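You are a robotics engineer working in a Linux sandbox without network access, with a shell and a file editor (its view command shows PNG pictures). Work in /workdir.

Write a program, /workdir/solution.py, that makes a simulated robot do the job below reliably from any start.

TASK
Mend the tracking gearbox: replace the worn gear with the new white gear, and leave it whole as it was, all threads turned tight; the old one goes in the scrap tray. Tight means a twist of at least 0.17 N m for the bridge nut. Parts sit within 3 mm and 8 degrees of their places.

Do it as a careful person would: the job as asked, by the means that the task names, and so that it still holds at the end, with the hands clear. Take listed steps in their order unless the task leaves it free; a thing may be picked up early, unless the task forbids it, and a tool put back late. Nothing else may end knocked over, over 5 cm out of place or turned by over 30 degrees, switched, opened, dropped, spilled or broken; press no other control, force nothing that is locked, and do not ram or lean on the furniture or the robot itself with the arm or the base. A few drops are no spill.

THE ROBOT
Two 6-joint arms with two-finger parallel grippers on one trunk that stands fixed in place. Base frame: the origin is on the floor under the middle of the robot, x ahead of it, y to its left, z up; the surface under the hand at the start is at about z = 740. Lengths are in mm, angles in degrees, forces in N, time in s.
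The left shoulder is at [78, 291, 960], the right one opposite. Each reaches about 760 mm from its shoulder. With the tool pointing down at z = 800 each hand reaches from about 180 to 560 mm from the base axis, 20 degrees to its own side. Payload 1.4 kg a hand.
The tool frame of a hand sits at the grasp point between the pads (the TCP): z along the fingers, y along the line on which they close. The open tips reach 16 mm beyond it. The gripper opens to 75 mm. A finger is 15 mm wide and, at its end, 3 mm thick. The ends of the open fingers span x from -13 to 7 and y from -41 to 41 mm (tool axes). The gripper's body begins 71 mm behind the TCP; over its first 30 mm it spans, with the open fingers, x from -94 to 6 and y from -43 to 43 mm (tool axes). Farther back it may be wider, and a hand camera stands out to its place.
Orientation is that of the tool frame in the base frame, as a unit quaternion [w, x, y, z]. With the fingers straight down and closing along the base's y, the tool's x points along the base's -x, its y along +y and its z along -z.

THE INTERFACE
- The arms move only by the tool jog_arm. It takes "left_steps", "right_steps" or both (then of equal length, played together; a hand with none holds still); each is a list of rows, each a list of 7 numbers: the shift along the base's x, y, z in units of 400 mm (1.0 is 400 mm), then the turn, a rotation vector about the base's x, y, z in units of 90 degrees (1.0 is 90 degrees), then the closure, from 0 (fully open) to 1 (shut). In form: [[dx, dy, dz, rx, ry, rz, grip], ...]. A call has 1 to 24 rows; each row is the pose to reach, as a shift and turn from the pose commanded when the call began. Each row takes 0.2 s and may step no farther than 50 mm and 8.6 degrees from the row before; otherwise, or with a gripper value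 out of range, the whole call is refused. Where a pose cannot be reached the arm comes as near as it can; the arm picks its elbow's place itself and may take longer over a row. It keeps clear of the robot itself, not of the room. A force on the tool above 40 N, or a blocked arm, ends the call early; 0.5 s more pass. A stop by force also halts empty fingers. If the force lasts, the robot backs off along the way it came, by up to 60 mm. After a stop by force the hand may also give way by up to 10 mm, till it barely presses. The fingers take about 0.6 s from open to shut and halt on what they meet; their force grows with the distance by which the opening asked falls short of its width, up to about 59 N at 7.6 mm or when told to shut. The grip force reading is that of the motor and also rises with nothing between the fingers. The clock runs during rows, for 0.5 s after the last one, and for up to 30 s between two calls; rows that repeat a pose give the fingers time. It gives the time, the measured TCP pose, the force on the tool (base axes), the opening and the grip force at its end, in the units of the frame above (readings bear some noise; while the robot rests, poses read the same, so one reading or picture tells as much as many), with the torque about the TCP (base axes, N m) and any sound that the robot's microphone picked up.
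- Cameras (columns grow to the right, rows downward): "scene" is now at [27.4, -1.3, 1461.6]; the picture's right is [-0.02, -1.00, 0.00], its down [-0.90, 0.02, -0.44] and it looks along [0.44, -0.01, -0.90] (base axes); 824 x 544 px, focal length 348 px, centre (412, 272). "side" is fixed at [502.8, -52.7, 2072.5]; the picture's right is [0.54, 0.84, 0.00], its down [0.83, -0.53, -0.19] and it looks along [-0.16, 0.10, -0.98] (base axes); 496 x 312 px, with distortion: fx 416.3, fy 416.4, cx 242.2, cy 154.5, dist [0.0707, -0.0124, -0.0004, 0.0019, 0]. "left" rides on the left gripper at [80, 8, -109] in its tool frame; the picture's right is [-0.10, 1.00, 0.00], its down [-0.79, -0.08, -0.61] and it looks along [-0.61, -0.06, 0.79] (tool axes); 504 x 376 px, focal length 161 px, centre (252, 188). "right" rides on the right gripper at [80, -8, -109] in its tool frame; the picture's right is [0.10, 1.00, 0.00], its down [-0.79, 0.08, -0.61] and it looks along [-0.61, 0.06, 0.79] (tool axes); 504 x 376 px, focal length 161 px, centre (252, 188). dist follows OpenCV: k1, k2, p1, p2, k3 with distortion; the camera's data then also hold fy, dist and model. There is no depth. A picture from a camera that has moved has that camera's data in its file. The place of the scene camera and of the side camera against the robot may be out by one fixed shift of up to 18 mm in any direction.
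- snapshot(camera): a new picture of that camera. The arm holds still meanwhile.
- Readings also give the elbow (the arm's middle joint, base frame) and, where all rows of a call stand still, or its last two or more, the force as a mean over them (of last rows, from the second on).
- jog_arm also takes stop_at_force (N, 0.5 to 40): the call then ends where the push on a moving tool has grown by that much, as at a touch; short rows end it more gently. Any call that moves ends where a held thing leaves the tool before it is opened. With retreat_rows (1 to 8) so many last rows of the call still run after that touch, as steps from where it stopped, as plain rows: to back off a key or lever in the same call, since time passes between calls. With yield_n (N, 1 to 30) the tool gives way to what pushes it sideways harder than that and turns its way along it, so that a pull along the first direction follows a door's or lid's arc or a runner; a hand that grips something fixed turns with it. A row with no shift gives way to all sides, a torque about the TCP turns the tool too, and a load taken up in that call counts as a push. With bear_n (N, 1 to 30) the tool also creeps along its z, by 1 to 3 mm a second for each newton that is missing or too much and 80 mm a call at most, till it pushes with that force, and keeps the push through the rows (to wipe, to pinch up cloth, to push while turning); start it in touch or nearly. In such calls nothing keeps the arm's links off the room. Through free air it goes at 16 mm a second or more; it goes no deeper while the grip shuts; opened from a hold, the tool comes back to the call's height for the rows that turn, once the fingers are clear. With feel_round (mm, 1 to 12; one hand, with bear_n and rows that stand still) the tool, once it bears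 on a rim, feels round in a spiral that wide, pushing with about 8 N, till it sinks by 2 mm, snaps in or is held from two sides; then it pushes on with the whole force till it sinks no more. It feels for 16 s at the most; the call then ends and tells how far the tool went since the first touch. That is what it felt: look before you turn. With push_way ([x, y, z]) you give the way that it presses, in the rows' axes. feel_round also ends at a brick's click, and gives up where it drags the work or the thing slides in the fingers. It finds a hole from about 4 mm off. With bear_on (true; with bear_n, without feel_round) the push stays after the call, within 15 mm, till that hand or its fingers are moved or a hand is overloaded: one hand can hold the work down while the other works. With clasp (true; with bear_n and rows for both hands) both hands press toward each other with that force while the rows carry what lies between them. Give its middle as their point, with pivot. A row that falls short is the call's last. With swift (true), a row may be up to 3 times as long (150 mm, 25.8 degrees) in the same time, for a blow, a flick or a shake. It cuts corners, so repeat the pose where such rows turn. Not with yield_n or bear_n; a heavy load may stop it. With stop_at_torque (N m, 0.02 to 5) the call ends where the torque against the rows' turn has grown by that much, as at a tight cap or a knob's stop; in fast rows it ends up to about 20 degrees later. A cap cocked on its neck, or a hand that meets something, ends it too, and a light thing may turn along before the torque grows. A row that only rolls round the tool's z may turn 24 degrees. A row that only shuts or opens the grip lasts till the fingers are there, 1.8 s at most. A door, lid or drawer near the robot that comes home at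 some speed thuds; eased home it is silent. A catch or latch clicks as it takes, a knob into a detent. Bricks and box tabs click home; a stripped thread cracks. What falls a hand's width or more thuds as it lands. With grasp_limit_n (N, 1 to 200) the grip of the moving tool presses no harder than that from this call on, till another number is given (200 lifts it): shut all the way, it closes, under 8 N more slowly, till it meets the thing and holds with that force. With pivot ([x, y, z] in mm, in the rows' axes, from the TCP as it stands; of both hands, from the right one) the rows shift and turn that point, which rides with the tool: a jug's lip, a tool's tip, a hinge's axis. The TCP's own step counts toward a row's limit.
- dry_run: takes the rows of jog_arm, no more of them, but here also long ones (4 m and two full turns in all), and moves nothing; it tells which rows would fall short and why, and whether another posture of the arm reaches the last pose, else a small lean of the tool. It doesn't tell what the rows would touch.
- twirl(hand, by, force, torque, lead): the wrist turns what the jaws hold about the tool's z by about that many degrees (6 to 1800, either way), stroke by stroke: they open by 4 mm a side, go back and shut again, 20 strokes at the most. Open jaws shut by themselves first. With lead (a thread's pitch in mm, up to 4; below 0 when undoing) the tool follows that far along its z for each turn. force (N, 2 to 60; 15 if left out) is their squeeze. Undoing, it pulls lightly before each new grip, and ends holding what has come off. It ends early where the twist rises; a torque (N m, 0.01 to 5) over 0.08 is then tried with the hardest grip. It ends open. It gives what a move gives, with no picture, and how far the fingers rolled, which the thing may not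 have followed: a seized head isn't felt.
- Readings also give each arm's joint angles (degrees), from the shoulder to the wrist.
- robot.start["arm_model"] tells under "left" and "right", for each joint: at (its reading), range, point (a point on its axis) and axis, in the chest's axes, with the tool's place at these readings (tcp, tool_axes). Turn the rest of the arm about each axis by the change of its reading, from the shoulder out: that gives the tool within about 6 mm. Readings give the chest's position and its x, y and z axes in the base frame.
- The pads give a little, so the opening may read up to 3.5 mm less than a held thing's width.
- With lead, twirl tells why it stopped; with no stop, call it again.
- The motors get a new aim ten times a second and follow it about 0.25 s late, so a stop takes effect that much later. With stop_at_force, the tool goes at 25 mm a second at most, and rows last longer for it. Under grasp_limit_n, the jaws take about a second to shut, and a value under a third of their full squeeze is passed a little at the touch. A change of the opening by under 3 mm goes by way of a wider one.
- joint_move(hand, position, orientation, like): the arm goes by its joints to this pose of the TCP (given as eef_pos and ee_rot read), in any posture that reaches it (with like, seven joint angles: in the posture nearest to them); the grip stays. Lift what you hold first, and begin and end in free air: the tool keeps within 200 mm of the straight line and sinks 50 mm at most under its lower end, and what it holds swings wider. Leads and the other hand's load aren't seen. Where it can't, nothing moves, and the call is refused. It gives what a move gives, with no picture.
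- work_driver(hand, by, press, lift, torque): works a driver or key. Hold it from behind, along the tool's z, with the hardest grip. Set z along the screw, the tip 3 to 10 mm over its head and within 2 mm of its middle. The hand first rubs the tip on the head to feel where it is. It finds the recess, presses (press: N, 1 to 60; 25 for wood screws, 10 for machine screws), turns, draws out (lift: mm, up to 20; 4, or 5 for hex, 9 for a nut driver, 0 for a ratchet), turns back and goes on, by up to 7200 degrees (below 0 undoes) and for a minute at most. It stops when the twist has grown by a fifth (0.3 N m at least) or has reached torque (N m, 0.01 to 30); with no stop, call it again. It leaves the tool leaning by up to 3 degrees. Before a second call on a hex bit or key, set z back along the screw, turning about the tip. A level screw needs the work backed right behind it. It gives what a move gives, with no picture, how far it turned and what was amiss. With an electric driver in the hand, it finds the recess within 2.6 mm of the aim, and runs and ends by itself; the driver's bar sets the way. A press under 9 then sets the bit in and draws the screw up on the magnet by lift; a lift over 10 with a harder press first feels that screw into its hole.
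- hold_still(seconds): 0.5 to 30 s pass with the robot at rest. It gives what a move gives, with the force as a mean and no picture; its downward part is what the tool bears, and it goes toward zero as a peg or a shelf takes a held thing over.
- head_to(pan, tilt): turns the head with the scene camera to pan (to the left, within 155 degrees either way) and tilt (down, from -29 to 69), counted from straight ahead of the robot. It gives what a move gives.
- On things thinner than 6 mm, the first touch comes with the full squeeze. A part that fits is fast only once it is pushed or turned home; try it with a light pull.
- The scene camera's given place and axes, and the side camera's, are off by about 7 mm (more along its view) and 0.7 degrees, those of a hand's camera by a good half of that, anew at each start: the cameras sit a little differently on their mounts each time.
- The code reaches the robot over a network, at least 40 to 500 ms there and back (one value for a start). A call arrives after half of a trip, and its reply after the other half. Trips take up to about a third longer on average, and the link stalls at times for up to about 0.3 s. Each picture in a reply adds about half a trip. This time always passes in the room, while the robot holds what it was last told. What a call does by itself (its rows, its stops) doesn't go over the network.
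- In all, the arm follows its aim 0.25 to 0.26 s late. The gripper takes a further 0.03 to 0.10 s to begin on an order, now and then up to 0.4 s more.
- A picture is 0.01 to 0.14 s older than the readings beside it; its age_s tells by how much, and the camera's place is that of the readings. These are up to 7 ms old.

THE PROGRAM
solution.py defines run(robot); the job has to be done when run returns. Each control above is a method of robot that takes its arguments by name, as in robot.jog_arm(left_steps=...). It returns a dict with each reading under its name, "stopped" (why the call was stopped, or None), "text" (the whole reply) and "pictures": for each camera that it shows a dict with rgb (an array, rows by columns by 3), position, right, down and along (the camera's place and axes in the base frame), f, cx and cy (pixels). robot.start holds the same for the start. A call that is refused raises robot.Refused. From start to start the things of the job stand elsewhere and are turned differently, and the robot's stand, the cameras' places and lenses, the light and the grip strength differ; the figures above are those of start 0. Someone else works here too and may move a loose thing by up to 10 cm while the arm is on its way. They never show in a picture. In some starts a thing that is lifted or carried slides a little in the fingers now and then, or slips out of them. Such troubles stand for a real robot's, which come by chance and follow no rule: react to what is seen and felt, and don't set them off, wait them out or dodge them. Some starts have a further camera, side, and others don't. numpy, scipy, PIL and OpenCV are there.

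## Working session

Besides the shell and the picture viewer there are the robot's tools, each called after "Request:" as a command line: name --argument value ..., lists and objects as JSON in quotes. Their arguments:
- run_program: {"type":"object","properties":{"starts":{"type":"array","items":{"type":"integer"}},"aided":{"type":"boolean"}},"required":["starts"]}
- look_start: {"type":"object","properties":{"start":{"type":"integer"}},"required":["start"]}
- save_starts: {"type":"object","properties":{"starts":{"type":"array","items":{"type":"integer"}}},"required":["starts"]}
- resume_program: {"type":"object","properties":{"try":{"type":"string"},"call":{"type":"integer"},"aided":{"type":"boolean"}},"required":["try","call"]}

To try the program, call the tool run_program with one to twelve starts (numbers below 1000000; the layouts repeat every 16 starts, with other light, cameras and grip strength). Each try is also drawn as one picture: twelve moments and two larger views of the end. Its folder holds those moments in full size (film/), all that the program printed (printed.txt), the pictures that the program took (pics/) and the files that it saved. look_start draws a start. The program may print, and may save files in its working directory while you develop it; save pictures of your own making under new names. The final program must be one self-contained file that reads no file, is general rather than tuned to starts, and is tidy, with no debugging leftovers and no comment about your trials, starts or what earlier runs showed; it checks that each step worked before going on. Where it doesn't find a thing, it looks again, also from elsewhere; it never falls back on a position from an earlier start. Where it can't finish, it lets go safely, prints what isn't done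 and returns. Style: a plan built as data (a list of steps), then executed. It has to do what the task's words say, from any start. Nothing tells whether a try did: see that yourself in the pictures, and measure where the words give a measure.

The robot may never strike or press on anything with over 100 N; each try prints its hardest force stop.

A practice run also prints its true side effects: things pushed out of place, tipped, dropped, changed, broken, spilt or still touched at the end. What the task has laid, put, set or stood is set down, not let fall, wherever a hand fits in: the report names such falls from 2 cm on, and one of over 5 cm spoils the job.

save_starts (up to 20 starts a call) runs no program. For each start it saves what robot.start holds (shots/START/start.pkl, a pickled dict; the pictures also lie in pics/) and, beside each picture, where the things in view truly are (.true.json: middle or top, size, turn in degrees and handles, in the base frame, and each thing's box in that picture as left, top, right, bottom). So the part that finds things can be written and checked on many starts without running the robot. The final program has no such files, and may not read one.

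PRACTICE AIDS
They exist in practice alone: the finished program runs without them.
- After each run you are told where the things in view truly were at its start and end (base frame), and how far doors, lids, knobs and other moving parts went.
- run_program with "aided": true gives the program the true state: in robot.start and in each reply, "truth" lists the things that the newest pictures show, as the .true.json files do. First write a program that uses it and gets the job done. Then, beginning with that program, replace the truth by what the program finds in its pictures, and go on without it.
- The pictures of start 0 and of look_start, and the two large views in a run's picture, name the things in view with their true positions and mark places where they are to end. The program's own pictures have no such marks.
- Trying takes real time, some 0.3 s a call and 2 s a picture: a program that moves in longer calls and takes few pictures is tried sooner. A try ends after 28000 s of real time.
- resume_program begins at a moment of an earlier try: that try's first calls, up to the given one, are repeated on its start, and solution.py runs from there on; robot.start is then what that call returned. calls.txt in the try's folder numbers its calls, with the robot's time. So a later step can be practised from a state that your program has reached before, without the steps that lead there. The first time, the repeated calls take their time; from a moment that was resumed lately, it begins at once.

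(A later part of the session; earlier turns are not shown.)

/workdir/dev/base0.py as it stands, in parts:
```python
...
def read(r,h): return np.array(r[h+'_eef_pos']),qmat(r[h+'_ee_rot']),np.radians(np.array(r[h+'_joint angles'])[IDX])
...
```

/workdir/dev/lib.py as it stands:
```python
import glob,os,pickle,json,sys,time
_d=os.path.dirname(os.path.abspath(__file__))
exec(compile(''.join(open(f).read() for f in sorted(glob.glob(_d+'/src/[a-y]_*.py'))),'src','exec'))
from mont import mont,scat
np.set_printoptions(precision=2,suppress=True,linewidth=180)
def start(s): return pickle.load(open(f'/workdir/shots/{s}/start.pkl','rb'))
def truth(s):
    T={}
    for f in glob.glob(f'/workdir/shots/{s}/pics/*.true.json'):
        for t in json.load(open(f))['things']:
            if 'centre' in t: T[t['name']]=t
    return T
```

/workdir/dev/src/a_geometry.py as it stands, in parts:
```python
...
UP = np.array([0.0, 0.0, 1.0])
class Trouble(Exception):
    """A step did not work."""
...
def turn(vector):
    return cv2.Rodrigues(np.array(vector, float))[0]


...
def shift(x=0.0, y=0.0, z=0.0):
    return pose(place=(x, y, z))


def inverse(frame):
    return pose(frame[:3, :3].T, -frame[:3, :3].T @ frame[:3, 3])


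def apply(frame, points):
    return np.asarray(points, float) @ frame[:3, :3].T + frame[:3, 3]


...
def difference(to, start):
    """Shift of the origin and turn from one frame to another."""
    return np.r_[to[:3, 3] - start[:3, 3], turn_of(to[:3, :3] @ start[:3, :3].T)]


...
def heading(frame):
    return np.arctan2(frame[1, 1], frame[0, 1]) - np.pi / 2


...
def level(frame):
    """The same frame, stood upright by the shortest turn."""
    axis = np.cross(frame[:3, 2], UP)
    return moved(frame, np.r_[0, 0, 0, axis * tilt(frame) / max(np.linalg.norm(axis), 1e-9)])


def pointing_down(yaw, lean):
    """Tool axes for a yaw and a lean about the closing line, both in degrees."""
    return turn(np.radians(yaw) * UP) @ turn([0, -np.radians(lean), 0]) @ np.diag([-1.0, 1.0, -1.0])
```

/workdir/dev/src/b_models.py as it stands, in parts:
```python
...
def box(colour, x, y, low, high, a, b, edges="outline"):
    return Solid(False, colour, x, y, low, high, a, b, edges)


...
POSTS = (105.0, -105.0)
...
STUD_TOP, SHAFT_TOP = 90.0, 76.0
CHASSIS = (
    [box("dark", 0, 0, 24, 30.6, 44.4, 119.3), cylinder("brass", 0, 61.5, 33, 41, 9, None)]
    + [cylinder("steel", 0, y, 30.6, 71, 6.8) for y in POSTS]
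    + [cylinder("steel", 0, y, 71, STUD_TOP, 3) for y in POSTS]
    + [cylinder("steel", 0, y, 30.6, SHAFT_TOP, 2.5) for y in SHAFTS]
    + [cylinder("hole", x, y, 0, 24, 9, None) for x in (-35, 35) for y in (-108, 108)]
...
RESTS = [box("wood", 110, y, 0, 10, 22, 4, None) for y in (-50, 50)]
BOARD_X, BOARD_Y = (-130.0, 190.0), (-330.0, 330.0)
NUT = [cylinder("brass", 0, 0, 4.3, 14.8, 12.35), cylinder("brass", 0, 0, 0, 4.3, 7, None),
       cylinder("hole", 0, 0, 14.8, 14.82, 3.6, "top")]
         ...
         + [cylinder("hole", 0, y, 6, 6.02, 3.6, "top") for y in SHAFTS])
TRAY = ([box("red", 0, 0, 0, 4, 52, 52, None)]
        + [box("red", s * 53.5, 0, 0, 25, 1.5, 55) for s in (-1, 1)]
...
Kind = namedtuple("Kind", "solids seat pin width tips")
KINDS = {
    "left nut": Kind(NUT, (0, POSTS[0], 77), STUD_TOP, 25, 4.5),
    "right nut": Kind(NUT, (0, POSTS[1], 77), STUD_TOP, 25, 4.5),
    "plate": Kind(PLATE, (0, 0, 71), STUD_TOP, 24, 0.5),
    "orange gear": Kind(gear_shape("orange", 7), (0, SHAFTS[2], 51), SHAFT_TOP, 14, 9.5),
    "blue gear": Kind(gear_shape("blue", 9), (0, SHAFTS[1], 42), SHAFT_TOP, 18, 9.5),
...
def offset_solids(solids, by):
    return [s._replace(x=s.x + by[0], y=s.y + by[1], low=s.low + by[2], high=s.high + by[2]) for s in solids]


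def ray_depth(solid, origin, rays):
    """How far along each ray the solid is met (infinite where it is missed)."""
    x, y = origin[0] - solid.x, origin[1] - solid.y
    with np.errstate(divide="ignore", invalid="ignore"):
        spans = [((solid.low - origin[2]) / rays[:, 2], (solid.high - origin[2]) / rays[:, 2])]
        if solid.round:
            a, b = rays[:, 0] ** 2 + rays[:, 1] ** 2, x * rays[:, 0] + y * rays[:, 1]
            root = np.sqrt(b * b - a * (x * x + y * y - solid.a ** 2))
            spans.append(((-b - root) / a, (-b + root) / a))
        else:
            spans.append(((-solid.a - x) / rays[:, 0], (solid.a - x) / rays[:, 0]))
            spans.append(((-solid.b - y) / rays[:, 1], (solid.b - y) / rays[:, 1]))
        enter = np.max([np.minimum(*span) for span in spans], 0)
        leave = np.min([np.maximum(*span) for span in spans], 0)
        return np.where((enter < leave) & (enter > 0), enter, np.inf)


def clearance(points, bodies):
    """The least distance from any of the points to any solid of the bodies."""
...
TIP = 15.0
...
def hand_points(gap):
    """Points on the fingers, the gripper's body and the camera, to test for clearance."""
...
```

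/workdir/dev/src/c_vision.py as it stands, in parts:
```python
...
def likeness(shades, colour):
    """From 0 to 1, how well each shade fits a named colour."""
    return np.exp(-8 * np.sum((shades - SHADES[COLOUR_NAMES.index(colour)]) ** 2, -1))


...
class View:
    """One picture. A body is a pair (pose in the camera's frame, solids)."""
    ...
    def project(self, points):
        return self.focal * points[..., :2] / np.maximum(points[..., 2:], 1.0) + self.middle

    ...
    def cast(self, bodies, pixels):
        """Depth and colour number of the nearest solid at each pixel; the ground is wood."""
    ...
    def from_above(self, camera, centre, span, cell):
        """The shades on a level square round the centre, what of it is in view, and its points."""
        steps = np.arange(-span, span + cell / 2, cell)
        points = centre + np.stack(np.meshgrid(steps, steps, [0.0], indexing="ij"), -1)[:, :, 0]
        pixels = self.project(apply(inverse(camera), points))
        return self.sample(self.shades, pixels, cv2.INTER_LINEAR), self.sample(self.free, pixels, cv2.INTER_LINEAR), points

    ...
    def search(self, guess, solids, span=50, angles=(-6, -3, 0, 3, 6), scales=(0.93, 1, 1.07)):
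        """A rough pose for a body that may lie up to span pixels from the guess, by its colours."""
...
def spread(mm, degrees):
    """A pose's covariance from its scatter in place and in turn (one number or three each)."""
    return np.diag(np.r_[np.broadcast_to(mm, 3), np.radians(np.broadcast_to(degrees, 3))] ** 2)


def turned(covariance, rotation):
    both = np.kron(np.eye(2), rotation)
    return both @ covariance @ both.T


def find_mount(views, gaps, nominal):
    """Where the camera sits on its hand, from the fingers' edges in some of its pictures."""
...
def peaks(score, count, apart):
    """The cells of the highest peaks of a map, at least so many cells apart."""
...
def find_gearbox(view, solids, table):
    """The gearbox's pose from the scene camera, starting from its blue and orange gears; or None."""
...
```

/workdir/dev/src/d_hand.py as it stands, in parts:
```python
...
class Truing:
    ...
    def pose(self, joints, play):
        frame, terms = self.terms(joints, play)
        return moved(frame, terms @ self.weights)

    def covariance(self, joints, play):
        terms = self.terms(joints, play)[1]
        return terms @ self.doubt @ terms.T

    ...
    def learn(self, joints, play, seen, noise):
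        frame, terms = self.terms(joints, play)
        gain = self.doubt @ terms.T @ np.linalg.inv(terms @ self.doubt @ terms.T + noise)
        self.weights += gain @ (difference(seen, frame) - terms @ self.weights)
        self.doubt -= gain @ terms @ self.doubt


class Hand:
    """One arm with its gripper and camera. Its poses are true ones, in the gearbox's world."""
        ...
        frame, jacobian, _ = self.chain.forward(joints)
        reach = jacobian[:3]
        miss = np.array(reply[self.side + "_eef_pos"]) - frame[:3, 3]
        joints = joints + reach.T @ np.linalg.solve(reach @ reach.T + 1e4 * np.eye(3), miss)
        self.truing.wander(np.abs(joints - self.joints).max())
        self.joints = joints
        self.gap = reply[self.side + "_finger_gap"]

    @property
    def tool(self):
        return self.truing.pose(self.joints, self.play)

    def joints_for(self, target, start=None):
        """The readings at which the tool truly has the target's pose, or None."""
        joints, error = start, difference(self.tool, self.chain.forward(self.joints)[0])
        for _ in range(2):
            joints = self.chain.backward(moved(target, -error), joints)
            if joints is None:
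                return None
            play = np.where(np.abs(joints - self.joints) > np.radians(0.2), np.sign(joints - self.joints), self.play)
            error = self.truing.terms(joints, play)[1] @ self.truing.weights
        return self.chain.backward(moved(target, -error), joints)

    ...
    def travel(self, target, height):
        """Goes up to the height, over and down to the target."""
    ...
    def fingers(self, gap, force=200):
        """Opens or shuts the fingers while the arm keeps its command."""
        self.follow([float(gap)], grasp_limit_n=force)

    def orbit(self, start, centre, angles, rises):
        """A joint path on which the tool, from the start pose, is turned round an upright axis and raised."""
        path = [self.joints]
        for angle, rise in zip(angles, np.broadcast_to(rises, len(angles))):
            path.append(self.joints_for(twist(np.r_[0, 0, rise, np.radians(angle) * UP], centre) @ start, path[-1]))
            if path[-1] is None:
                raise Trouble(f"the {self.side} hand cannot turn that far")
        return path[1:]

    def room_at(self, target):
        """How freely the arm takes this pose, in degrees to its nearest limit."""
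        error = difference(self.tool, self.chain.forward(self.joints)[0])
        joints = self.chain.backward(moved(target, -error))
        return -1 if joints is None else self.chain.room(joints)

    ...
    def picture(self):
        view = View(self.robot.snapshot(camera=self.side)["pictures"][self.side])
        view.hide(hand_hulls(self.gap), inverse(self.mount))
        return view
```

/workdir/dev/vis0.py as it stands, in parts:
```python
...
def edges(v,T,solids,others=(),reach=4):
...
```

```bash
cd /workdir/dev
python3 - <<'EOF'
s=open('src/b_models.py').read()
s=s.replace('''BOARD_X, BOARD_Y = (-130.0, 190.0), (-330.0, 330.0)
''','''BOARD_X, BOARD_Y, BOARD_THICKNESS = (-130.0, 190.0), (-330.0, 330.0), 9.0
BEHIND_BOARD = [box("wood", 305, 0, 0, 260, 100, 330, None)]
''')
s=s.replace('''Kind(NUT, (0, POSTS[0], 77), STUD_TOP, 25, 4.5)''','''Kind(NUT, (0, POSTS[0], 77), STUD_TOP, 23.5, 3.5)''')
s=s.replace('''Kind(NUT, (0, POSTS[1], 77), STUD_TOP, 25, 4.5)''','''Kind(NUT, (0, POSTS[1], 77), STUD_TOP, 23.5, 3.5)''')
s=s.replace('''STUD_TOP, 24, 0.5)''','''STUD_TOP, 23, 0.0)''')
s=s.replace('''def ray_depth(''','''def footprint(solids, spacing=6.0):
    """Points that cover a thing as seen from above, at the height of its widest solid's top."""
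    main = solids[0]
    x, y = np.meshgrid(*(np.linspace(-half, half, int(2 * half / spacing) + 2) for half in (main.a, main.b)))
    if main.round:
        x, y = np.array([x, y]) * np.maximum(np.abs(x), np.abs(y)) / (np.hypot(x, y) + 1e-9)
    return np.c_[x.ravel(), y.ravel(), np.full(x.size, main.high)]


def ray_depth(''')
s=s.replace('''TRAY = ([box("red", 0, 0, 0, 4, 52, 52, None)]''','''TRAY = ([box("red", 0, 0, 0, 4, 55, 55, None)]''')
open('src/b_models.py','w').write(s)

s=open('src/c_vision.py').read()
s+='''

def colour_peaks(view, camera, solids, centre, span, known, count=3):
    """Level poses near the centre where the picture has a thing's colour in its shape, best first."""
    main = solids[0]
    height = max(s.high for s in solids) / 2 if not main.round else main.high
    shades, free, points = view.from_above(camera, centre + height * UP, span, 2)
    pixels = view.project(apply(inverse(camera), points)).reshape(-1, 2)
    covered = view.cast([(inverse(camera) @ place, body) for place, body in known], pixels)[1] > 0
    like = likeness(shades, main.colour) - likeness(shades, "wood")
    like = (like * free * ~covered.reshape(free.shape)).astype(np.float32)
    steps = 2.0 * np.arange(-int(main.b * 0.71) - 6, int(main.b * 0.71) + 7)
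    x, y = np.meshgrid(steps, steps, indexing="ij")
    found = []
    for yaw in np.radians([0] if main.round else np.arange(-90, 90, 6) if main.a != main.b else np.arange(-45, 45, 9)):
        across, along = x * np.cos(yaw) + y * np.sin(yaw), y * np.cos(yaw) - x * np.sin(yaw)
        outside = np.hypot(x, y) - main.a if main.round else np.maximum(abs(across) - main.a, abs(along) - main.b)
        inner, ring = outside < 0, (outside > 3) & (outside < 10)
        score = cv2.filter2D(like, -1, inner / inner.sum() - 0.6 * ring / ring.sum(), borderType=cv2.BORDER_CONSTANT)
        found += [(top, yaw, points[cell] - height * UP) for top, cell in peaks(score, count, main.a)]
    best = []
    for top, yaw, place in sorted(found, key=lambda item: -item[0]):
        if top > 0.1 and all(np.linalg.norm(place - other[:3, 3]) > main.a for other in best):
            best.append(pose(turn(yaw * UP), place))
    return best[:count]
'''
open('src/c_vision.py','w').write(s)

s=open('src/d_hand.py').read()
s=s.replace('''    def orbit(self, start, centre, angles, rises):
        """A joint path on which the tool, from the start pose, is turned round an upright axis and raised."""
''','''    def orbit(self, start, centre, angles, rises):
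        """A joint path on which the start pose is turned round an upright axis (degrees) and raised."""
''')
open('src/d_hand.py','w').write(s)
EOF
cat > src/e_bench.py <<'EOF'
# ---------------------------------------------------------------- knowing what is where

class Bench:
    """What is known of the things on the board, and the looking that keeps it true."""

    def __init__(self, robot):
        self.robot = robot
        self.hands = [Hand(robot, side) for side in ("left", "right")]
        self.table = 740.0
        self.gearbox = None
        self.places = {}      # poses of the things that no hand holds
        self.seated = {"left nut", "right nut", "plate", "orange gear", "blue gear", "worn gear"}
        self.held = None      # name of the part in the working hand
        self.hold = None      # its pose in that hand's tool frame
        self.taken = None     # the same when it was gripped
        self.hand = None      # the working hand, which alone is out over the board
        self.trued = set()

    def seat(self, name):
        return self.gearbox @ shift(*KINDS[name].seat)

    def assembly(self, without=()):
        """The chassis with the parts that sit on it; only those that cannot shift lend their edges."""
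        solids = CHASSIS + RESTS
        for name in sorted(self.seated - set(without)):
            part = offset_solids(KINDS[name].solids, KINDS[name].seat)
            solids = solids + [s._replace(edges=None) if "gear" in name else s for s in part]
        return solids

    def loose(self, without=()):
        return [(place, KINDS[name].solids) for name, place in self.places.items()
                if name not in self.seated and name not in without]

    def obstacles(self, without=()):
        return [(self.gearbox, self.assembly(without))] + self.loose(without)

    def inside_board(self, points):
        """How far inside the board's rim the outermost of the points lies."""
        local = apply(inverse(self.gearbox), np.atleast_2d(points))[:, :2]
        return min((local - (BOARD_X[0], BOARD_Y[0])).min(), ((BOARD_X[1], BOARD_Y[1]) - local).min())

    @property
    def safe_height(self):
        return self.gearbox[2, 3] + STUD_TOP + 50

    # ---- hand pictures

    def look(self):
        """Takes a hand picture; trues the arm on the gearbox and checks the held part in it."""
        view = self.hand.picture()
        if self.held:
            self.check_hold(view)
        self.true_up(view)
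        return view

    def true_up(self, view, wide=False):
        """Fits the gearbox to the view, which tells where the working hand truly is."""
        hand = self.hand
        camera = hand.camera
        back = inverse(camera)
        others = [(back @ place, solids) for place, solids in self.loose()]
        if self.held:
            others.append((inverse(hand.mount) @ self.hold, KINDS[self.held].solids))
        guess, solids, centre = back @ self.gearbox, self.assembly(), inverse(hand.mount)[:3, 3]
        doubt = turned(4 * hand.truing.covariance(hand.joints, hand.play) + spread(1.5, 0.5), back[:3, :3])
        start = view.search(guess, solids) if wide else None
        fit = view.fit(guess, solids, others, centre, doubt, (8, 6, 4, 3, 2.5) if wide else (5, 3, 2.5), start)
        if fit.matched < 60 or fit.share < 0.5:
            return False
        seen = self.gearbox @ inverse(fit.frame) @ inverse(hand.mount)
        noise = np.linalg.inv(fit.information / 1.2 ** 2 + np.linalg.inv(spread(100, 30)))
        hand.truing.learn(hand.joints, hand.play, seen, turned(noise, camera[:3, :3]) + spread(0.1, 0.05))
        return True

    def fit_part(self, view, camera, name, guess, doubt, reaches=(5, 3, 2.5)):
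        """Fits a part near a guessed pose, whose doubt is given in the world's axes; gives pose and fit."""
        back = inverse(camera)
        others = [(back @ place, solids) for place, solids in self.obstacles([name])]
        if self.held not in (None, name):
            others.append((back @ self.hand.tool @ self.hold, KINDS[self.held].solids))
        frame = back @ guess
        fit = view.fit(frame, KINDS[name].solids, others, frame[:3, 3], turned(doubt, back[:3, :3]), reaches)
        return camera @ fit.frame, fit

    def check_hold(self, view):
        """Measures how the held part sits between the fingers."""
        hand = self.hand
        doubt = turned(spread((1.5, 0.25, 0.5), (0.3, 1.5, 0.4)), hand.tool[:3, :3])
        place, fit = self.fit_part(view, hand.camera, self.held, hand.tool @ self.taken, doubt)
        if fit.matched >= 12 and fit.share > 0.5:
            self.hold = inverse(hand.tool) @ place

    def refind(self, view, camera, name):
        """Looks for a loose thing where it was, else round about; tells whether it was found."""
        old = self.places.get(name)
        if old is not None and self.confirm(view, camera, name, old):
            return True
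        centre, span = (apply(self.gearbox, (30, 0, 0)), 380) if old is None else (old[:3, 3].copy(), 170)
        centre[2] = self.gearbox[2, 3]
        for guess in colour_peaks(view, camera, KINDS[name].solids, centre, span, self.obstacles([name])):
            if self.inside_board(guess[:3, 3]) > -130 and self.confirm(view, camera, name, guess):
                return True
        return False

    def confirm(self, view, camera, name, guess):
        """Takes a loose thing's pose from the view if the thing shows near the guess."""
        solids = KINDS[name].solids
        inside = self.inside_board(guess[:3, 3])
        rim = self.inside_board(apply(guess, footprint(solids))) < 4 and inside > -solids[0].b
        guess = guess.copy() if rim else level(guess)
        if not rim:
            guess[2, 3] = self.gearbox[2, 3] - (BOARD_THICKNESS if inside < 0 else 0)
        doubt = spread((6, 6, 3), (12, 12, 8)) if rim else spread((6, 6, 0.7), (0.4, 0.4, 8))
        place, fit = self.fit_part(view, camera, name, guess, doubt, (7, 5, 3, 2.5))
        found = fit.matched >= 12 and fit.share > 0.6
        if found:
            self.places[name] = place
        return found

    # ---- the scene camera

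    def rest(self, hand):
        """Brings a hand back beside the board."""
        height = self.safe_height if self.gearbox is not None else hand.tool[2, 3]
        hand.travel(pose(pointing_down(0, 10), (240, 305 * hand.sign, self.table + 240)), height)
        if self.hand is hand:
            self.hand = None

    def survey(self):
        """With both hands out of the way, finds the gearbox, the tray and the new gear."""
        for hand in self.hands:
            self.rest(hand)
        view = View(self.robot.snapshot(camera="scene")["pictures"]["scene"])
        fit = find_gearbox(view, self.assembly(), self.table)
        if fit is None:
            raise Trouble("the gearbox was not found")
        self.gearbox = level(view.given @ fit.frame)
        for name in self.seated:
            self.places[name] = self.seat(name)
        for name in ("tray", "white gear"):
            if not self.refind(view, self.gearbox @ inverse(fit.frame), name):
                raise Trouble(f"the {name} was not found")

    def call_up(self, hand):
        """Makes this the working hand; the first time, it learns its camera and its arm."""
        if self.hand not in (None, hand):
            self.rest(self.hand)
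        self.hand = hand
        if hand.side in self.trued:
            return
        seen = 0
        for along, ahead, yaw, lean in ((50, -10, -10, 12), (40, -30, -55, 25), (80, -20, 25, 20)):
            target = pose(pointing_down(yaw * hand.sign, lean), apply(self.gearbox, (ahead, along * hand.sign, 150)))
            while hand.room_at(target) < 10:
                target[:2, 3] += 0.04 * (hand.chain.points[0, :2] - target[:2, 3])
            hand.travel(target, target[2, 3])
            view = hand.picture()
            if not seen:
                hand.mount = find_mount([view], [hand.gap], hand.mount)[0]
            seen += self.true_up(view, wide=True)
        if seen < 2:
            raise Trouble(f"the {hand.side} hand's camera did not find the gearbox")
        self.trued.add(hand.side)


EOF
rm src/e_job.py
cat > src/f_grips.py <<'EOF'
# ---------------------------------------------------------------- choosing grips and spots

LEANS = (10, 18, 26, 34, 42)
SLACK = 14.0  # how much wider than a part the fingers open round it

# cost: how awkward it is; yaws: the tool's yaw at each place of the part (degrees).
Grip = namedtuple("Grip", "cost hand lean yaws")


def grip_pose(place, kind, yaw, lean):
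    """The tool's pose for holding a part that stands at the place; yaw and lean in degrees."""
    rotation = place[:3, :3] @ level(place)[:3, :3].T @ pointing_down(yaw, lean)
    tips = apply(place, (0, 0, kind.tips + 5 * np.sin(np.radians(lean))))
    return pose(rotation, tips - rotation @ (1 - lean / 12, 0, TIP))


class Planner(Bench):
    """Chooses hands, grips and spots on the board by reach and by clearance."""

    def awkwardness(self, hand, name, place, yaw, lean):
        """The cost of holding a part so; infinite where the arm or the room forbids it."""
        target = grip_pose(place, KINDS[name], yaw, lean)
        room = hand.room_at(target)
        if room > 6:
            room = min(room, hand.room_at(shift(z=self.safe_height - target[2, 3]) @ target) + 3)
        if room <= 6:
            return np.inf
        points = apply(target, hand_points(KINDS[name].width + SLACK))
        gap = clearance(points, self.obstacles([name]) + [(self.gearbox, BEHIND_BOARD)])
        if gap < 2 or points[-45:, 2].min() < self.gearbox[2, 3] + 8:
            return np.inf
        reach = np.linalg.norm((place[:3, 3] - hand.chain.points[0])[:2])
        return max(0, 22 - room) + 3 * max(0, 7 - gap) + 0.02 * reach

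    def best_yaw(self, hand, name, place, lean):
        """The least cost of holding a round part at this lean, and the yaw that gives it."""
        bearing, best = hand.bearing(place[:3, 3]), (np.inf, None)
        reach = np.linalg.norm((place[:3, 3] - hand.chain.points[0])[:2])
        for aside in (0, 20, -20, 45, -45, 70, -70, 95, -95):
            if 0.02 * reach + 0.06 * abs(aside) < best[0]:
                cost = self.awkwardness(hand, name, place, bearing + aside, lean) + 0.06 * abs(aside)
                best = min(best, (cost, bearing + aside), key=lambda item: item[0])
        return best

    def choose_grip(self, name, places, hands=None, leans=LEANS):
        """The best grip that serves at all of the part's places, or None."""
        best = None
        for lean in leans:
            for hand in hands or self.hands:
                extra = 0.5 * lean + 3 * (hand is not self.hand)
                if best and extra + 0.02 * 250 * len(places) > best.cost:
                    continue
                if KINDS[name].solids[0].round:
                    options = [[self.best_yaw(hand, name, place, lean) for place in places]]
                else:
                    options = [[(self.awkwardness(hand, name, place, yaw, lean), yaw) for place in places
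                                for yaw in [np.degrees(heading(place)) + side]] for side in (-90, 90)]
                for option in options:
                    cost = extra + sum(cost for cost, _ in option)
                    if cost < (best.cost if best else np.inf):
                        best = Grip(cost, hand, lean, [yaw for _, yaw in option])
        return best

    def choose_swing(self, name):
        """The grip that turns a nut through the longest stroke; its yaws are the stroke's ends."""
        seat, options = self.seat(name), []
        for hand in self.hands:
            bearing = hand.bearing(seat[:3, 3])
            for lean in (8, 16, 24, 32):
                def fits(aside):
                    return hand.room_at(shift(z=25) @ grip_pose(seat, KINDS[name], bearing + aside, lean)) > 9
                reaches = [next((aside - 10 for aside in range(0, 101, 10) if not fits(way * aside)), 100)
                           for way in (-1, 1)]
                cost = 2 * lean - sum(reaches) + 0.1 * np.linalg.norm((seat[:3, 3] - hand.chain.points[0])[:2])
                if sum(reaches) >= 40:
                    options.append(Grip(cost, hand, lean, [bearing - reaches[0], bearing + reaches[1]]))
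        if not options:
            raise Trouble(f"no hand can turn the {name}")
        return min(options, key=lambda grip: grip.cost)

    def free_spots(self, name, near, hand, taken=()):
        """Places on the board where the part lies clear of everything, the handiest first."""
        solids = KINDS[name].solids
        shape, others, spots = footprint(solids, 12), self.obstacles([name]) + list(taken), []
        for yaw in (0,) if solids[0].round else (0, -90, 90):
            for x in np.arange(BOARD_X[0] + 25, 90, 10):
                for y in np.arange(-260, 261, 15):
                    spot = self.gearbox @ pose(turn(np.radians(yaw) * UP), (x, y, 0))
                    reach = np.linalg.norm((spot[:3, 3] - hand.chain.points[0])[:2])
                    cost = np.linalg.norm((spot[:3, 3] - near)[:2]) + 1.5 * abs(np.clip(reach, 300, 420) - reach)
                    spots.append((cost + 0.3 * abs(yaw), spot))
        for _, spot in sorted(spots, key=lambda item: item[0]):
            points = apply(spot, shape)
            if self.inside_board(points) > 10 and clearance(np.r_[points, points * (1, 1, 0) + (0, 0, spot[2, 3] + 26)], others) > 20:
                yield spot

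    def choose_spot(self, name, source, grip, taken=()):
        """A free spot to which this grip can bring the part; gives it with the grip for both ends."""
        best = None
        for count, spot in enumerate(self.free_spots(name, source[:3, 3], grip.hand, taken)):
            both = self.choose_grip(name, [source, spot], [grip.hand], [grip.lean])
            if both and (best is None or both.cost + 0.3 * count < best[0]):
                best = (both.cost + 0.3 * count, spot, both)
            if count > 150 or best and 0.3 * count > best[0] - grip.cost - 10:
                break
        if best is None:
            raise Trouble(f"there is no room on the board for the {name}")
        return best[1:]


EOF
python3 - <<'EOF'
s=open('/workdir/dev/src/d_hand.py').read()
s=s.replace('''    def joints_for(self''','''    @property
    def camera(self):
        return self.tool @ self.mount

    def joints_for(self''')
open('/workdir/dev/src/d_hand.py','w').write(s)
EOF
cat > t12.py <<'EOF'
from lib import *
class R: pass
def bench(s,cls=None):
    r=R(); r.start=start(s); T=truth(s); b=(cls or Planner)(r)
    c=T['gearbox chassis']['centre']; b.gearbox=shift(c[0],c[1],749)
    for n in b.seated: b.places[n]=b.seat(n)
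    w=T['white gear']; b.places['white gear']=shift(w['centre'][0],w['centre'][1],749)
    if w['tilt']>5: b.places['white gear']=pose(turn([0,-np.radians(w['tilt']),0]),(w['centre'][0]+3,w['centre'][1],748))
    t=T['scrap tray']; b.places['tray']=pose(turn(UP*np.radians(t['yaw'])),(t['centre'][0],t['centre'][1],749))
    return b
def g2s(g): return None if g is None else '%s lean %d cost %.0f yaws %s'%(g.hand.side,g.lean,g.cost,np.round(g.yaws))
if __name__=='__main__':
  for s in map(int,sys.argv[1:]):
    t0=time.time(); b=bench(s); print('== start',s,b.gearbox[:2,3],'white',b.places['white gear'][:2,3]-b.gearbox[:2,3],'tray',b.places['tray'][:2,3]-b.gearbox[:2,3])
    sw={n:b.choose_swing(n) for n in ('right nut','left nut')}
    b.seated-={'right nut','left nut'}; del b.places['right nut'],b.places['left nut']
    for n in ('plate','right nut','left nut','orange gear','blue gear'):
        g=b.choose_grip(n,[b.seat(n)]) if n not in sw else b.choose_grip(n,[b.seat(n)],[sw[n].hand],[sw[n].lean])
        if n in sw: print('   swing',g2s(sw[n]))
        spot,both=b.choose_spot(n,b.seat(n),g); b.hand=g.hand
        print('  ',n,g2s(both),'spot',spot[:2,3]-b.gearbox[:2,3],round(np.degrees(heading(spot))),'%.1fs'%(time.time()-t0))
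        b.seated.discard(n); b.places[n]=spot
    print('   worn',g2s(b.choose_grip('worn gear',[b.seat('worn gear'),b.places['tray']@shift(z=4)])))
    b.seated.discard('worn gear'); del b.places['worn gear']
    print('   white',g2s(b.choose_grip('white gear',[b.places['white gear'],b.seat('white gear')])),'%.1fs'%(time.time()-t0))
EOF
(python3 t12.py 0 1 2 3 4 5 6 7 > /tmp/a.txt 2>&1 &  python3 t12.py 8 9 10 11 12 13 14 15 > /tmp/b.txt 2>&1; wait); cat /tmp/a.txt /tmp/b.txt
```

```text
== start 0 [375. 110.] white [ -84. -232.] tray [  55. -230.]
   plate left lean 10 cost 21 yaws [-90. -90.] spot [-85.  -5.] 0 1.1s
   swing left lean 8 cost -141 yaws [-143.   57.]
   right nut left lean 8 cost 21 yaws [-43. -55.] spot [ -75. -155.] 0 1.3s
   swing left lean 8 cost -151 yaws [-115.   85.]
   left nut left lean 8 cost 19 yaws [-15.  39.] spot [ -5. 160.] 0 1.4s
   orange gear left lean 10 cost 21 yaws [-37.  -4.] spot [ 75. 160.] 0 2.1s
   blue gear left lean 10 cost 19 yaws [-33.   6.] spot [ -5. 220.] 0 2.8s
   worn left lean 26 cost 31 yaws [-28. -49.]
   white left lean 10 cost 22 yaws [-61. -28.] 3.4s
== start 1 [425. -40.] white [-101. -186.] tray [  55. -230.]
   plate right lean 10 cost 25 yaws [90. 90.] spot [-85.  -5.] 0 0.9s
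   swing right lean 8 cost -144 yaws [-77. 123.]
   right nut right lean 8 cost 21 yaws [ 23. -30.] spot [ -35. -170.] 0 1.2s
   swing left lean 8 cost -141 yaws [-133.   67.]
   left nut left lean 8 cost 25 yaws [-33.  -5.] spot [ -5. 175.] 0 1.8s
   orange gear right lean 10 cost 23 yaws [30. -0.] spot [ -55. -260.] 0 2.6s
Traceback (most recent call last):
  File "/workdir/dev/t12.py", line 20, in <module>
    spot,both=b.choose_spot(n,b.seat(n),g); b.hand=g.hand
              ~~~~~~~~~~~~~^^^^^^^^^^^^^^^
  File "src", line 1115, in choose_spot
lib.Trouble: there is no room on the board for the blue gear
== start 8 [375. 160.] white [-128. -152.] tray [  55. -230.]
   plate left lean 10 cost 20 yaws [-90. -90.] spot [-85.  10.] 0 1.1s
   swing left lean 8 cost -144 yaws [-138.   62.]
   right nut left lean 8 cost 21 yaws [-38. -66.] spot [ -35. -155.] 0 1.2s
   swing left lean 8 cost -152 yaws [-106.   94.]
   left nut left lean 8 cost 19 yaws [-6. 49.] spot [ -5. 160.] 0 1.3s
   orange gear left lean 10 cost 21 yaws [-31. -56.] spot [ -75. -215.] 0 1.7s
   blue gear left lean 10 cost 20 yaws [-26.   3.] spot [ 75. 160.] 0 2.1s
   worn left lean 18 cost 26 yaws [-20. -45.]
   white left lean 10 cost 19 yaws [-57. -20.] 2.5s
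== start 9 [425.  60.] white [-119. -103.] tray [  55. -230.]
   plate left lean 10 cost 23 yaws [-90. -90.] spot [-85.  70.] 0 0.8s
   swing right lean 8 cost -139 yaws [-65. 135.]
   right nut right lean 8 cost 26 yaws [ 35. -15.] spot [ -35. -170.] 0 1.2s
   swing left lean 8 cost -145 yaws [-120.   80.]
   left nut left lean 8 cost 25 yaws [-20.  33.] spot [  5. 160.] 0 1.4s
   orange gear left lean 10 cost 23 yaws [-39.  -9.] spot [ 65. 175.] 0 1.9s
   blue gear left lean 10 cost 22 yaws [-15.  -3.] spot [ -5. 220.] 0 2.6s
   worn right lean 18 cost 36 yaws [46. 17.]
   white left lean 10 cost 23 yaws [-54. -11.] 3.8s
== start 10 [475.  10.] white [-106.   93.] tray [  55. -230.]
   plate left lean 18 cost 32 yaws [-90.   0.] spot [  5. 175.] 90 1.2s
   swing right lean 8 cost -138 yaws [-74. 126.]
   right nut right lean 8 cost 27 yaws [ 26. -25.] spot [ -35. -170.] 0 1.9s
   swing left lean 8 cost -139 yaws [-124.   76.]
   left nut left lean 8 cost 24 yaws [-24. -10.] spot [ -5. 220.] 0 2.2s
   orange gear right lean 10 cost 27 yaws [32. 16.] spot [ -85. -215.] 0 2.8s
Traceback (most recent call last):
  File "/workdir/dev/t12.py", line 20, in <module>
    spot,both=b.choose_spot(n,b.seat(n),g); b.hand=g.hand
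              ~~~~~~~~~~~~~^^^^^^^^^^^^^^^
  File "src", line 1115, in choose_spot
lib.Trouble: there is no room on the board for the blue gear
```

```bash
cd /workdir/dev && python3 - <<'EOF'
s=open('src/f_grips.py').read()
a=s.index('    def free_spots(')
s=s[:a]+'''    def free_spots(self, name, taken=()):
        """Places on the board where the part would lie clear of everything."""
        solids = KINDS[name].solids
        shape, others, spots = footprint(solids, 14), self.obstacles([name]) + list(taken), []
        shape = np.vstack([shape * (1, 1, 0) + height * UP for height in (5, 26)])
        for yaw in (0,) if solids[0].round else (0, -90, 90):
            for x in np.arange(BOARD_X[0] + 25, 100, 12):
                for y in np.arange(-280, 281, 20):
                    spot = self.gearbox @ pose(turn(np.radians(yaw) * UP), (x, y, 0))
                    points = apply(spot, shape)
                    if self.inside_board(points) > 6 and clearance(points, others) > 16:
                        spots.append(spot)
        return spots

    def choose_spot(self, name, source, hands=None, leans=LEANS, taken=()):
        """A free spot for the part, and the grip that serves both there and at its source."""
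        spots, best = self.free_spots(name, taken), (np.inf, None, None)
        grips = [self.choose_grip(name, [source], [hand], [lean]) for hand in hands or self.hands for lean in leans]
        for grip in sorted(filter(None, grips), key=lambda grip: grip.cost):
            reaches = [np.linalg.norm((spot[:3, 3] - grip.hand.chain.points[0])[:2]) for spot in spots]
            detours = [0.03 * np.linalg.norm(difference(spot, source) * (1, 1, 0, 0, 0, 60))
                       + 0.06 * abs(np.clip(reach, 280, 400) - reach) for spot, reach in zip(spots, reaches)]
            for k in np.argsort(detours)[:25]:
                if 2 * grip.cost + detours[k] + 7 < best[0]:
                    both = self.choose_grip(name, [source, spots[k]], [grip.hand], [grip.lean])
                    if both and grip.cost + both.cost + detours[k] < best[0]:
                        best = (grip.cost + both.cost + detours[k], spots[k], both)
        if best[1] is None:
            raise Trouble(f"there is no room on the board for the {name}")
        return best[1:]


'''
open('src/f_grips.py','w').write(s)
s=open('t12.py').read()
s=s.replace("""        g=b.choose_grip(n,[b.seat(n)]) if n not in sw else b.choose_grip(n,[b.seat(n)],[sw[n].hand],[sw[n].lean])
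""","")
s=s.replace("b.choose_spot(n,b.seat(n),g); b.hand=g.hand","b.choose_spot(n,b.seat(n),*(([sw[n].hand],[sw[n].lean]) if n in sw else ())); b.hand=both.hand")
open('t12.py','w').write(s)
s=open('src/e_bench.py').read()
s=s.replace('''        rim = self.inside_board(apply(guess, footprint(solids))) < 4 and inside > -solids[0].b
''','''        rim = -solids[0].b < inside < 8
''')
open('src/e_bench.py','w').write(s)
EOF
(python3 t12.py 0 1 2 3 4 5 6 7 > /tmp/a.txt 2>&1 &  python3 t12.py 8 9 10 11 12 13 14 15 > /tmp/b.txt 2>&1; wait); cat /tmp/a.txt /tmp/b.txt
```

```text
== start 0 [375. 110.] white [ -84. -232.] tray [  55. -230.]
   plate left lean 10 cost 21 yaws [-90. -90.] spot [-81.   0.] 0 1.5s
   swing left lean 8 cost -141 yaws [-143.   57.]
   right nut left lean 8 cost 21 yaws [-43. -59.] spot [-105. -160.] 0 2.1s
   swing left lean 8 cost -151 yaws [-115.   85.]
   left nut left lean 8 cost 18 yaws [-15.  -5.] spot [ 39. 160.] 0 2.8s
   orange gear left lean 10 cost 19 yaws [-37.  -2.] spot [-21. 180.] 0 3.5s
   blue gear left lean 10 cost 22 yaws [-33. -12.] spot [ 99. 100.] 0 4.4s
   worn left lean 26 cost 31 yaws [-28. -49.]
   white left lean 10 cost 22 yaws [-61. -28.] 4.8s
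== start 1 [425. -40.] white [-101. -186.] tray [  55. -230.]
   plate right lean 10 cost 24 yaws [90. 90.] spot [-81. -20.] 0 1.4s
   swing right lean 8 cost -144 yaws [-77. 123.]
   right nut right lean 8 cost 19 yaws [23. 10.] spot [ -33. -200.] 0 2.0s
   swing left lean 8 cost -141 yaws [-133.   67.]
   left nut left lean 8 cost 22 yaws [-33. -32.] spot [-81. 160.] 0 3.2s
   orange gear right lean 10 cost 23 yaws [30. -0.] spot [ -45. -260.] 0 4.0s
   blue gear right lean 10 cost 26 yaws [54. 17.] spot [  99. -120.] 0 5.0s
   worn right lean 10 cost 23 yaws [38.  4.]
   white right lean 10 cost 20 yaws [16. 38.] 5.3s
== start 2 [475.  10.] white [ -50. -218.] tray [  55. -230.]
   plate left lean 18 cost 31 yaws [-90. -90.] spot [-93.  60.] 0 2.2s
   swing right lean 8 cost -138 yaws [-74. 126.]
   right nut right lean 8 cost 24 yaws [26. 24.] spot [ -81. -160.] 0 3.6s
   swing left lean 8 cost -139 yaws [-124.   76.]
   left nut left lean 8 cost 23 yaws [-24. -14.] spot [-57. 200.] 0 4.5s
   orange gear right lean 10 cost 27 yaws [32.  5.] spot [ -93. -280.] 0 5.2s
   blue gear left lean 18 cost 30 yaws [-16.  -5.] spot [-69. 260.] 0 8.1s
   worn right lean 26 cost 38 yaws [19. 10.]
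   white right lean 26 cost 36 yaws [14. 19.] 9.5s
== start 3 [525. 110.] white [-132.   23.] tray [ -47. -285.]
   plate left lean 26 cost 34 yaws [-90. -90.] spot [-81. 160.] 0 2.3s
   swing left lean 32 cost -1 yaws [-92.  28.]
   right nut left lean 32 cost 36 yaws [-32. -33.] spot [-105.  -40.] 0 2.9s
   swing left lean 8 cost -137 yaws [-110.   90.]
   left nut left lean 8 cost 24 yaws [-10.  -1.] spot [-33. 180.] 0 4.3s
   orange gear left lean 18 cost 29 yaws [-27. -38.] spot [ -93. -100.] 0 5.2s
   blue gear left lean 18 cost 28 yaws [-24.   6.] spot [-21. 240.] 0 6.3s
   worn left lean 42 cost 45 yaws [-20. -49.]
   white left lean 18 cost 26 yaws [-27. -20.] 7.8s
== start 4 [475. 110.] white [-121.   57.] tray [  55. -230.]
   plate left lean 10 cost 26 yaws [-90. -90.] spot [ -81. -100.] 0 1.7s
   swing left lean 24 cost -61 yaws [-115.   45.]
   right nut left lean 24 cost 29 yaws [-35. -12.] spot [-81. 120.] 0 2.6s
   swing left lean 8 cost -142 yaws [-112.   88.]
   left nut left lean 8 cost 20 yaws [-12.  -2.] spot [-57. 180.] 0 3.5s
   orange gear left lean 10 cost 22 yaws [-30.   8.] spot [-69. 240.] 0 4.3s
   blue gear left lean 10 cost 23 yaws [-26.  -1.] spot [  3. 180.] 0 5.1s
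   worn left lean 42 cost 46 yaws [-22. -22.]
   white left lean 10 cost 20 yaws [-24. -22.] 6.0s
== start 5 [375. -40.] white [95.  2.] tray [ -67. -255.]
   plate right lean 10 cost 23 yaws [90. 90.] spot [-81.   0.] 0 2.1s
   swing right lean 8 cost -149 yaws [-74. 126.]
   right nut right lean 8 cost 18 yaws [26. 14.] spot [  15. -180.] 0 3.3s
   swing left lean 8 cost -145 yaws [-137.   63.]
   left nut left lean 8 cost 22 yaws [-37. -26.] spot [ 15. 180.] 0 4.4s
   orange gear right lean 10 cost 24 yaws [34. 14.] spot [  75. -160.] 0 5.2s
   blue gear right lean 10 cost 21 yaws [58.  3.] spot [  39. -240.] 0 6.0s
   worn right lean 10 cost 18 yaws [42.  1.]
   white right lean 10 cost 25 yaws [33. 42.] 6.2s
== start 6 [425. 110.] white [ -79. -250.] tray [  36. -194.]
   plate left lean 10 cost 23 yaws [-90. -90.] spot [-81.   0.] 0 1.3s
   swing left lean 8 cost -137 yaws [-139.   61.]
   right nut left lean 8 cost 23 yaws [-39. -53.] spot [-105. -160.] 0 1.9s
   swing left lean 8 cost -147 yaws [-113.   87.]
   left nut left lean 8 cost 18 yaws [-13.  -2.] spot [-21. 180.] 0 2.7s
   orange gear left lean 10 cost 19 yaws [-33.  -2.] spot [-81. 180.] 0 3.5s
   blue gear left lean 10 cost 21 yaws [-29.  -1.] spot [ 39. 180.] 0 4.4s
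   worn left lean 26 cost 32 yaws [-24. -44.]
   white left lean 18 cost 28 yaws [-57. -24.] 5.2s
== start 7 [425. 160.] white [-125. -219.] tray [  55. -230.]
   plate left lean 10 cost 22 yaws [-90. -90.] spot [-81.   0.] 0 1.4s
   swing left lean 8 cost -140 yaws [-134.   66.]
   right nut left lean 8 cost 21 yaws [-34. -49.] spot [-105. -160.] 0 1.9s
   swing left lean 8 cost -147 yaws [-105.   95.]
   left nut left lean 8 cost 18 yaws [-5.  7.] spot [-21. 180.] 0 2.7s
   orange gear left lean 10 cost 19 yaws [-28.   8.] spot [-81. 180.] 0 3.5s
   blue gear left lean 10 cost 21 yaws [-23.   6.] spot [ 39. 180.] 0 4.3s
   worn left lean 26 cost 32 yaws [-18. -41.]
   white left lean 10 cost 21 yaws [-56. -18.] 4.8s
== start 8 [375. 160.] white [-128. -152.] tray [  55. -230.]
   plate left lean 10 cost 20 yaws [-90. -90.] spot [-81.   0.] 0 1.9s
   swing left lean 8 cost -144 yaws [-138.   62.]
   right nut left lean 8 cost 20 yaws [-38. -49.] spot [ -57. -160.] 0 2.7s
   swing left lean 8 cost -152 yaws [-106.   94.]
   left nut left lean 8 cost 17 yaws [-6.  3.] spot [ 27. 160.] 0 3.5s
   orange gear left lean 10 cost 18 yaws [-31.   8.] spot [-33. 180.] 0 4.6s
   blue gear left lean 10 cost 20 yaws [-26.   0.] spot [ 87. 140.] 0 5.7s
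   worn left lean 18 cost 26 yaws [-20. -45.]
   white left lean 10 cost 19 yaws [-57. -20.] 6.2s
== start 9 [425.  60.] white [-119. -103.] tray [  55. -230.]
   plate left lean 10 cost 23 yaws [-90. -90.] spot [-81.  60.] 0 1.8s
   swing right lean 8 cost -139 yaws [-65. 135.]
   right nut right lean 8 cost 23 yaws [35. 35.] spot [ -81. -160.] 0 3.0s
   swing left lean 8 cost -145 yaws [-120.   80.]
   left nut left lean 8 cost 22 yaws [-20. -10.] spot [-21. 180.] 0 4.1s
   orange gear left lean 10 cost 23 yaws [-39.  -8.] spot [ 39. 180.] 0 5.0s
   blue gear left lean 10 cost 22 yaws [-15.   0.] spot [-21. 240.] 0 5.8s
   worn right lean 18 cost 36 yaws [46. 17.]
   white left lean 10 cost 23 yaws [-54. -11.] 6.5s
== start 10 [475.  10.] white [-106.   93.] tray [  55. -230.]
   plate left lean 18 cost 32 yaws [-90.   0.] spot [  3. 180.] 90 1.9s
   swing right lean 8 cost -138 yaws [-74. 126.]
   right nut right lean 8 cost 24 yaws [26. 24.] spot [ -81. -160.] 0 3.0s
   swing left lean 8 cost -139 yaws [-124.   76.]
   left nut left lean 8 cost 23 yaws [-24.  -8.] spot [-69. 240.] 0 3.6s
   orange gear right lean 10 cost 28 yaws [32. 36.] spot [-93. -80.] 0 4.4s
   blue gear right lean 18 cost 27 yaws [56. 15.] spot [ -81. -220.] 0 5.4s
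   worn right lean 26 cost 35 yaws [19. 10.]
   white left lean 18 cost 30 yaws [-33. -13.] 6.4s
== start 11 [525.  60.] white [-130. -131.] tray [  20. -213.]
   plate left lean 26 cost 37 yaws [-90. -90.] spot [-105.   60.] 0 1.6s
   swing right lean 32 cost -23 yaws [-41.  99.]
   right nut right lean 32 cost 37 yaws [29. 24.] spot [-105. -200.] 0 2.3s
   swing left lean 8 cost -136 yaws [-116.   84.]
   left nut left lean 8 cost 31 yaws [-16.  -6.] spot [-69. 200.] 0 3.7s
   orange gear left lean 26 cost 31 yaws [-32.   3.] spot [-93. 260.] 0 4.6s
   blue gear left lean 18 cost 32 yaws [-29.  -8.] spot [ -9. 180.] 0 6.0s
   worn right lean 42 cost 49 yaws [20. 17.]
   white left lean 18 cost 29 yaws [-48. -25.] 7.0s
== start 12 [375.  10.] white [-130.  -45.] tray [ -55. -263.]
   plate left lean 10 cost 23 yaws [-90. -90.] spot [-81. 100.] 0 1.4s
   swing right lean 8 cost -146 yaws [-67. 133.]
   right nut right lean 8 cost 21 yaws [33. 22.] spot [   3. -180.] 0 2.3s
   swing left lean 8 cost -147 yaws [-130.   70.]
   left nut left lean 8 cost 21 yaws [-30. -19.] spot [  3. 180.] 0 3.1s
   orange gear right lean 10 cost 22 yaws [39. 41.] spot [ -93. -120.] 0 3.8s
   blue gear right lean 10 cost 23 yaws [63. 22.] spot [  63. -160.] 0 4.6s
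   worn right lean 10 cost 19 yaws [47. 10.]
   white right lean 10 cost 21 yaws [55. 47.] 4.8s
== start 13 [425.  60.] white [-133.  -94.] tray [   9. -238.]
   plate left lean 10 cost 23 yaws [-90. -90.] spot [-81.  60.] 0 1.3s
   swing right lean 8 cost -139 yaws [-65. 135.]
   right nut right lean 8 cost 23 yaws [35. 35.] spot [ -81. -160.] 0 2.2s
   swing left lean 8 cost -145 yaws [-120.   80.]
   left nut left lean 8 cost 22 yaws [-20. -10.] spot [-21. 180.] 0 3.0s
   orange gear left lean 10 cost 23 yaws [-39.  -8.] spot [ 39. 180.] 0 3.7s
   blue gear left lean 10 cost 22 yaws [-15.  -0.] spot [-21. 240.] 0 4.5s
   worn right lean 18 cost 35 yaws [46. 18.]
   white left lean 10 cost 23 yaws [-55. -11.] 5.2s
== start 14 [425. 110.] white [-92. 142.] tray [ -26. -236.]
   plate left lean 10 cost 23 yaws [-90. -90.] spot [-93. -40.] 0 1.4s
   swing left lean 8 cost -137 yaws [-139.   61.]
   right nut left lean 8 cost 21 yaws [-39.  -2.] spot [-21. 180.] 0 2.2s
   swing left lean 8 cost -147 yaws [-113.   87.]
   left nut left lean 8 cost 19 yaws [-13.  -1.] spot [ 27. 180.] 0 2.8s
   orange gear left lean 10 cost 20 yaws [-33.   6.] spot [-69. 220.] 0 3.5s
   blue gear left lean 10 cost 21 yaws [-29.   8.] spot [  3. 240.] 0 4.3s
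   worn left lean 26 cost 32 yaws [-24. -51.]
   white left lean 10 cost 19 yaws [-10. -24.] 4.8s
== start 15 [425.  10.] white [-105.  -30.] tray [ -27. -224.]
   plate left lean 10 cost 24 yaws [-90. -90.] spot [-81. 140.] 0 1.4s
   swing right lean 8 cost -142 yaws [-71. 129.]
   right nut right lean 8 cost 22 yaws [29. 39.] spot [-105. -100.] 0 2.1s
   swing left lean 8 cost -143 yaws [-127.   73.]
   left nut left lean 8 cost 23 yaws [-27. -17.] spot [  3. 180.] 0 2.9s
   orange gear right lean 10 cost 26 yaws [35. 19.] spot [  75. -160.] 0 4.1s
   blue gear right lean 10 cost 24 yaws [59.  4.] spot [  63. -280.] 0 5.0s
   worn right lean 18 cost 27 yaws [62. 14.]
   white left lean 10 cost 26 yaws [-51. -16.] 5.5s
```

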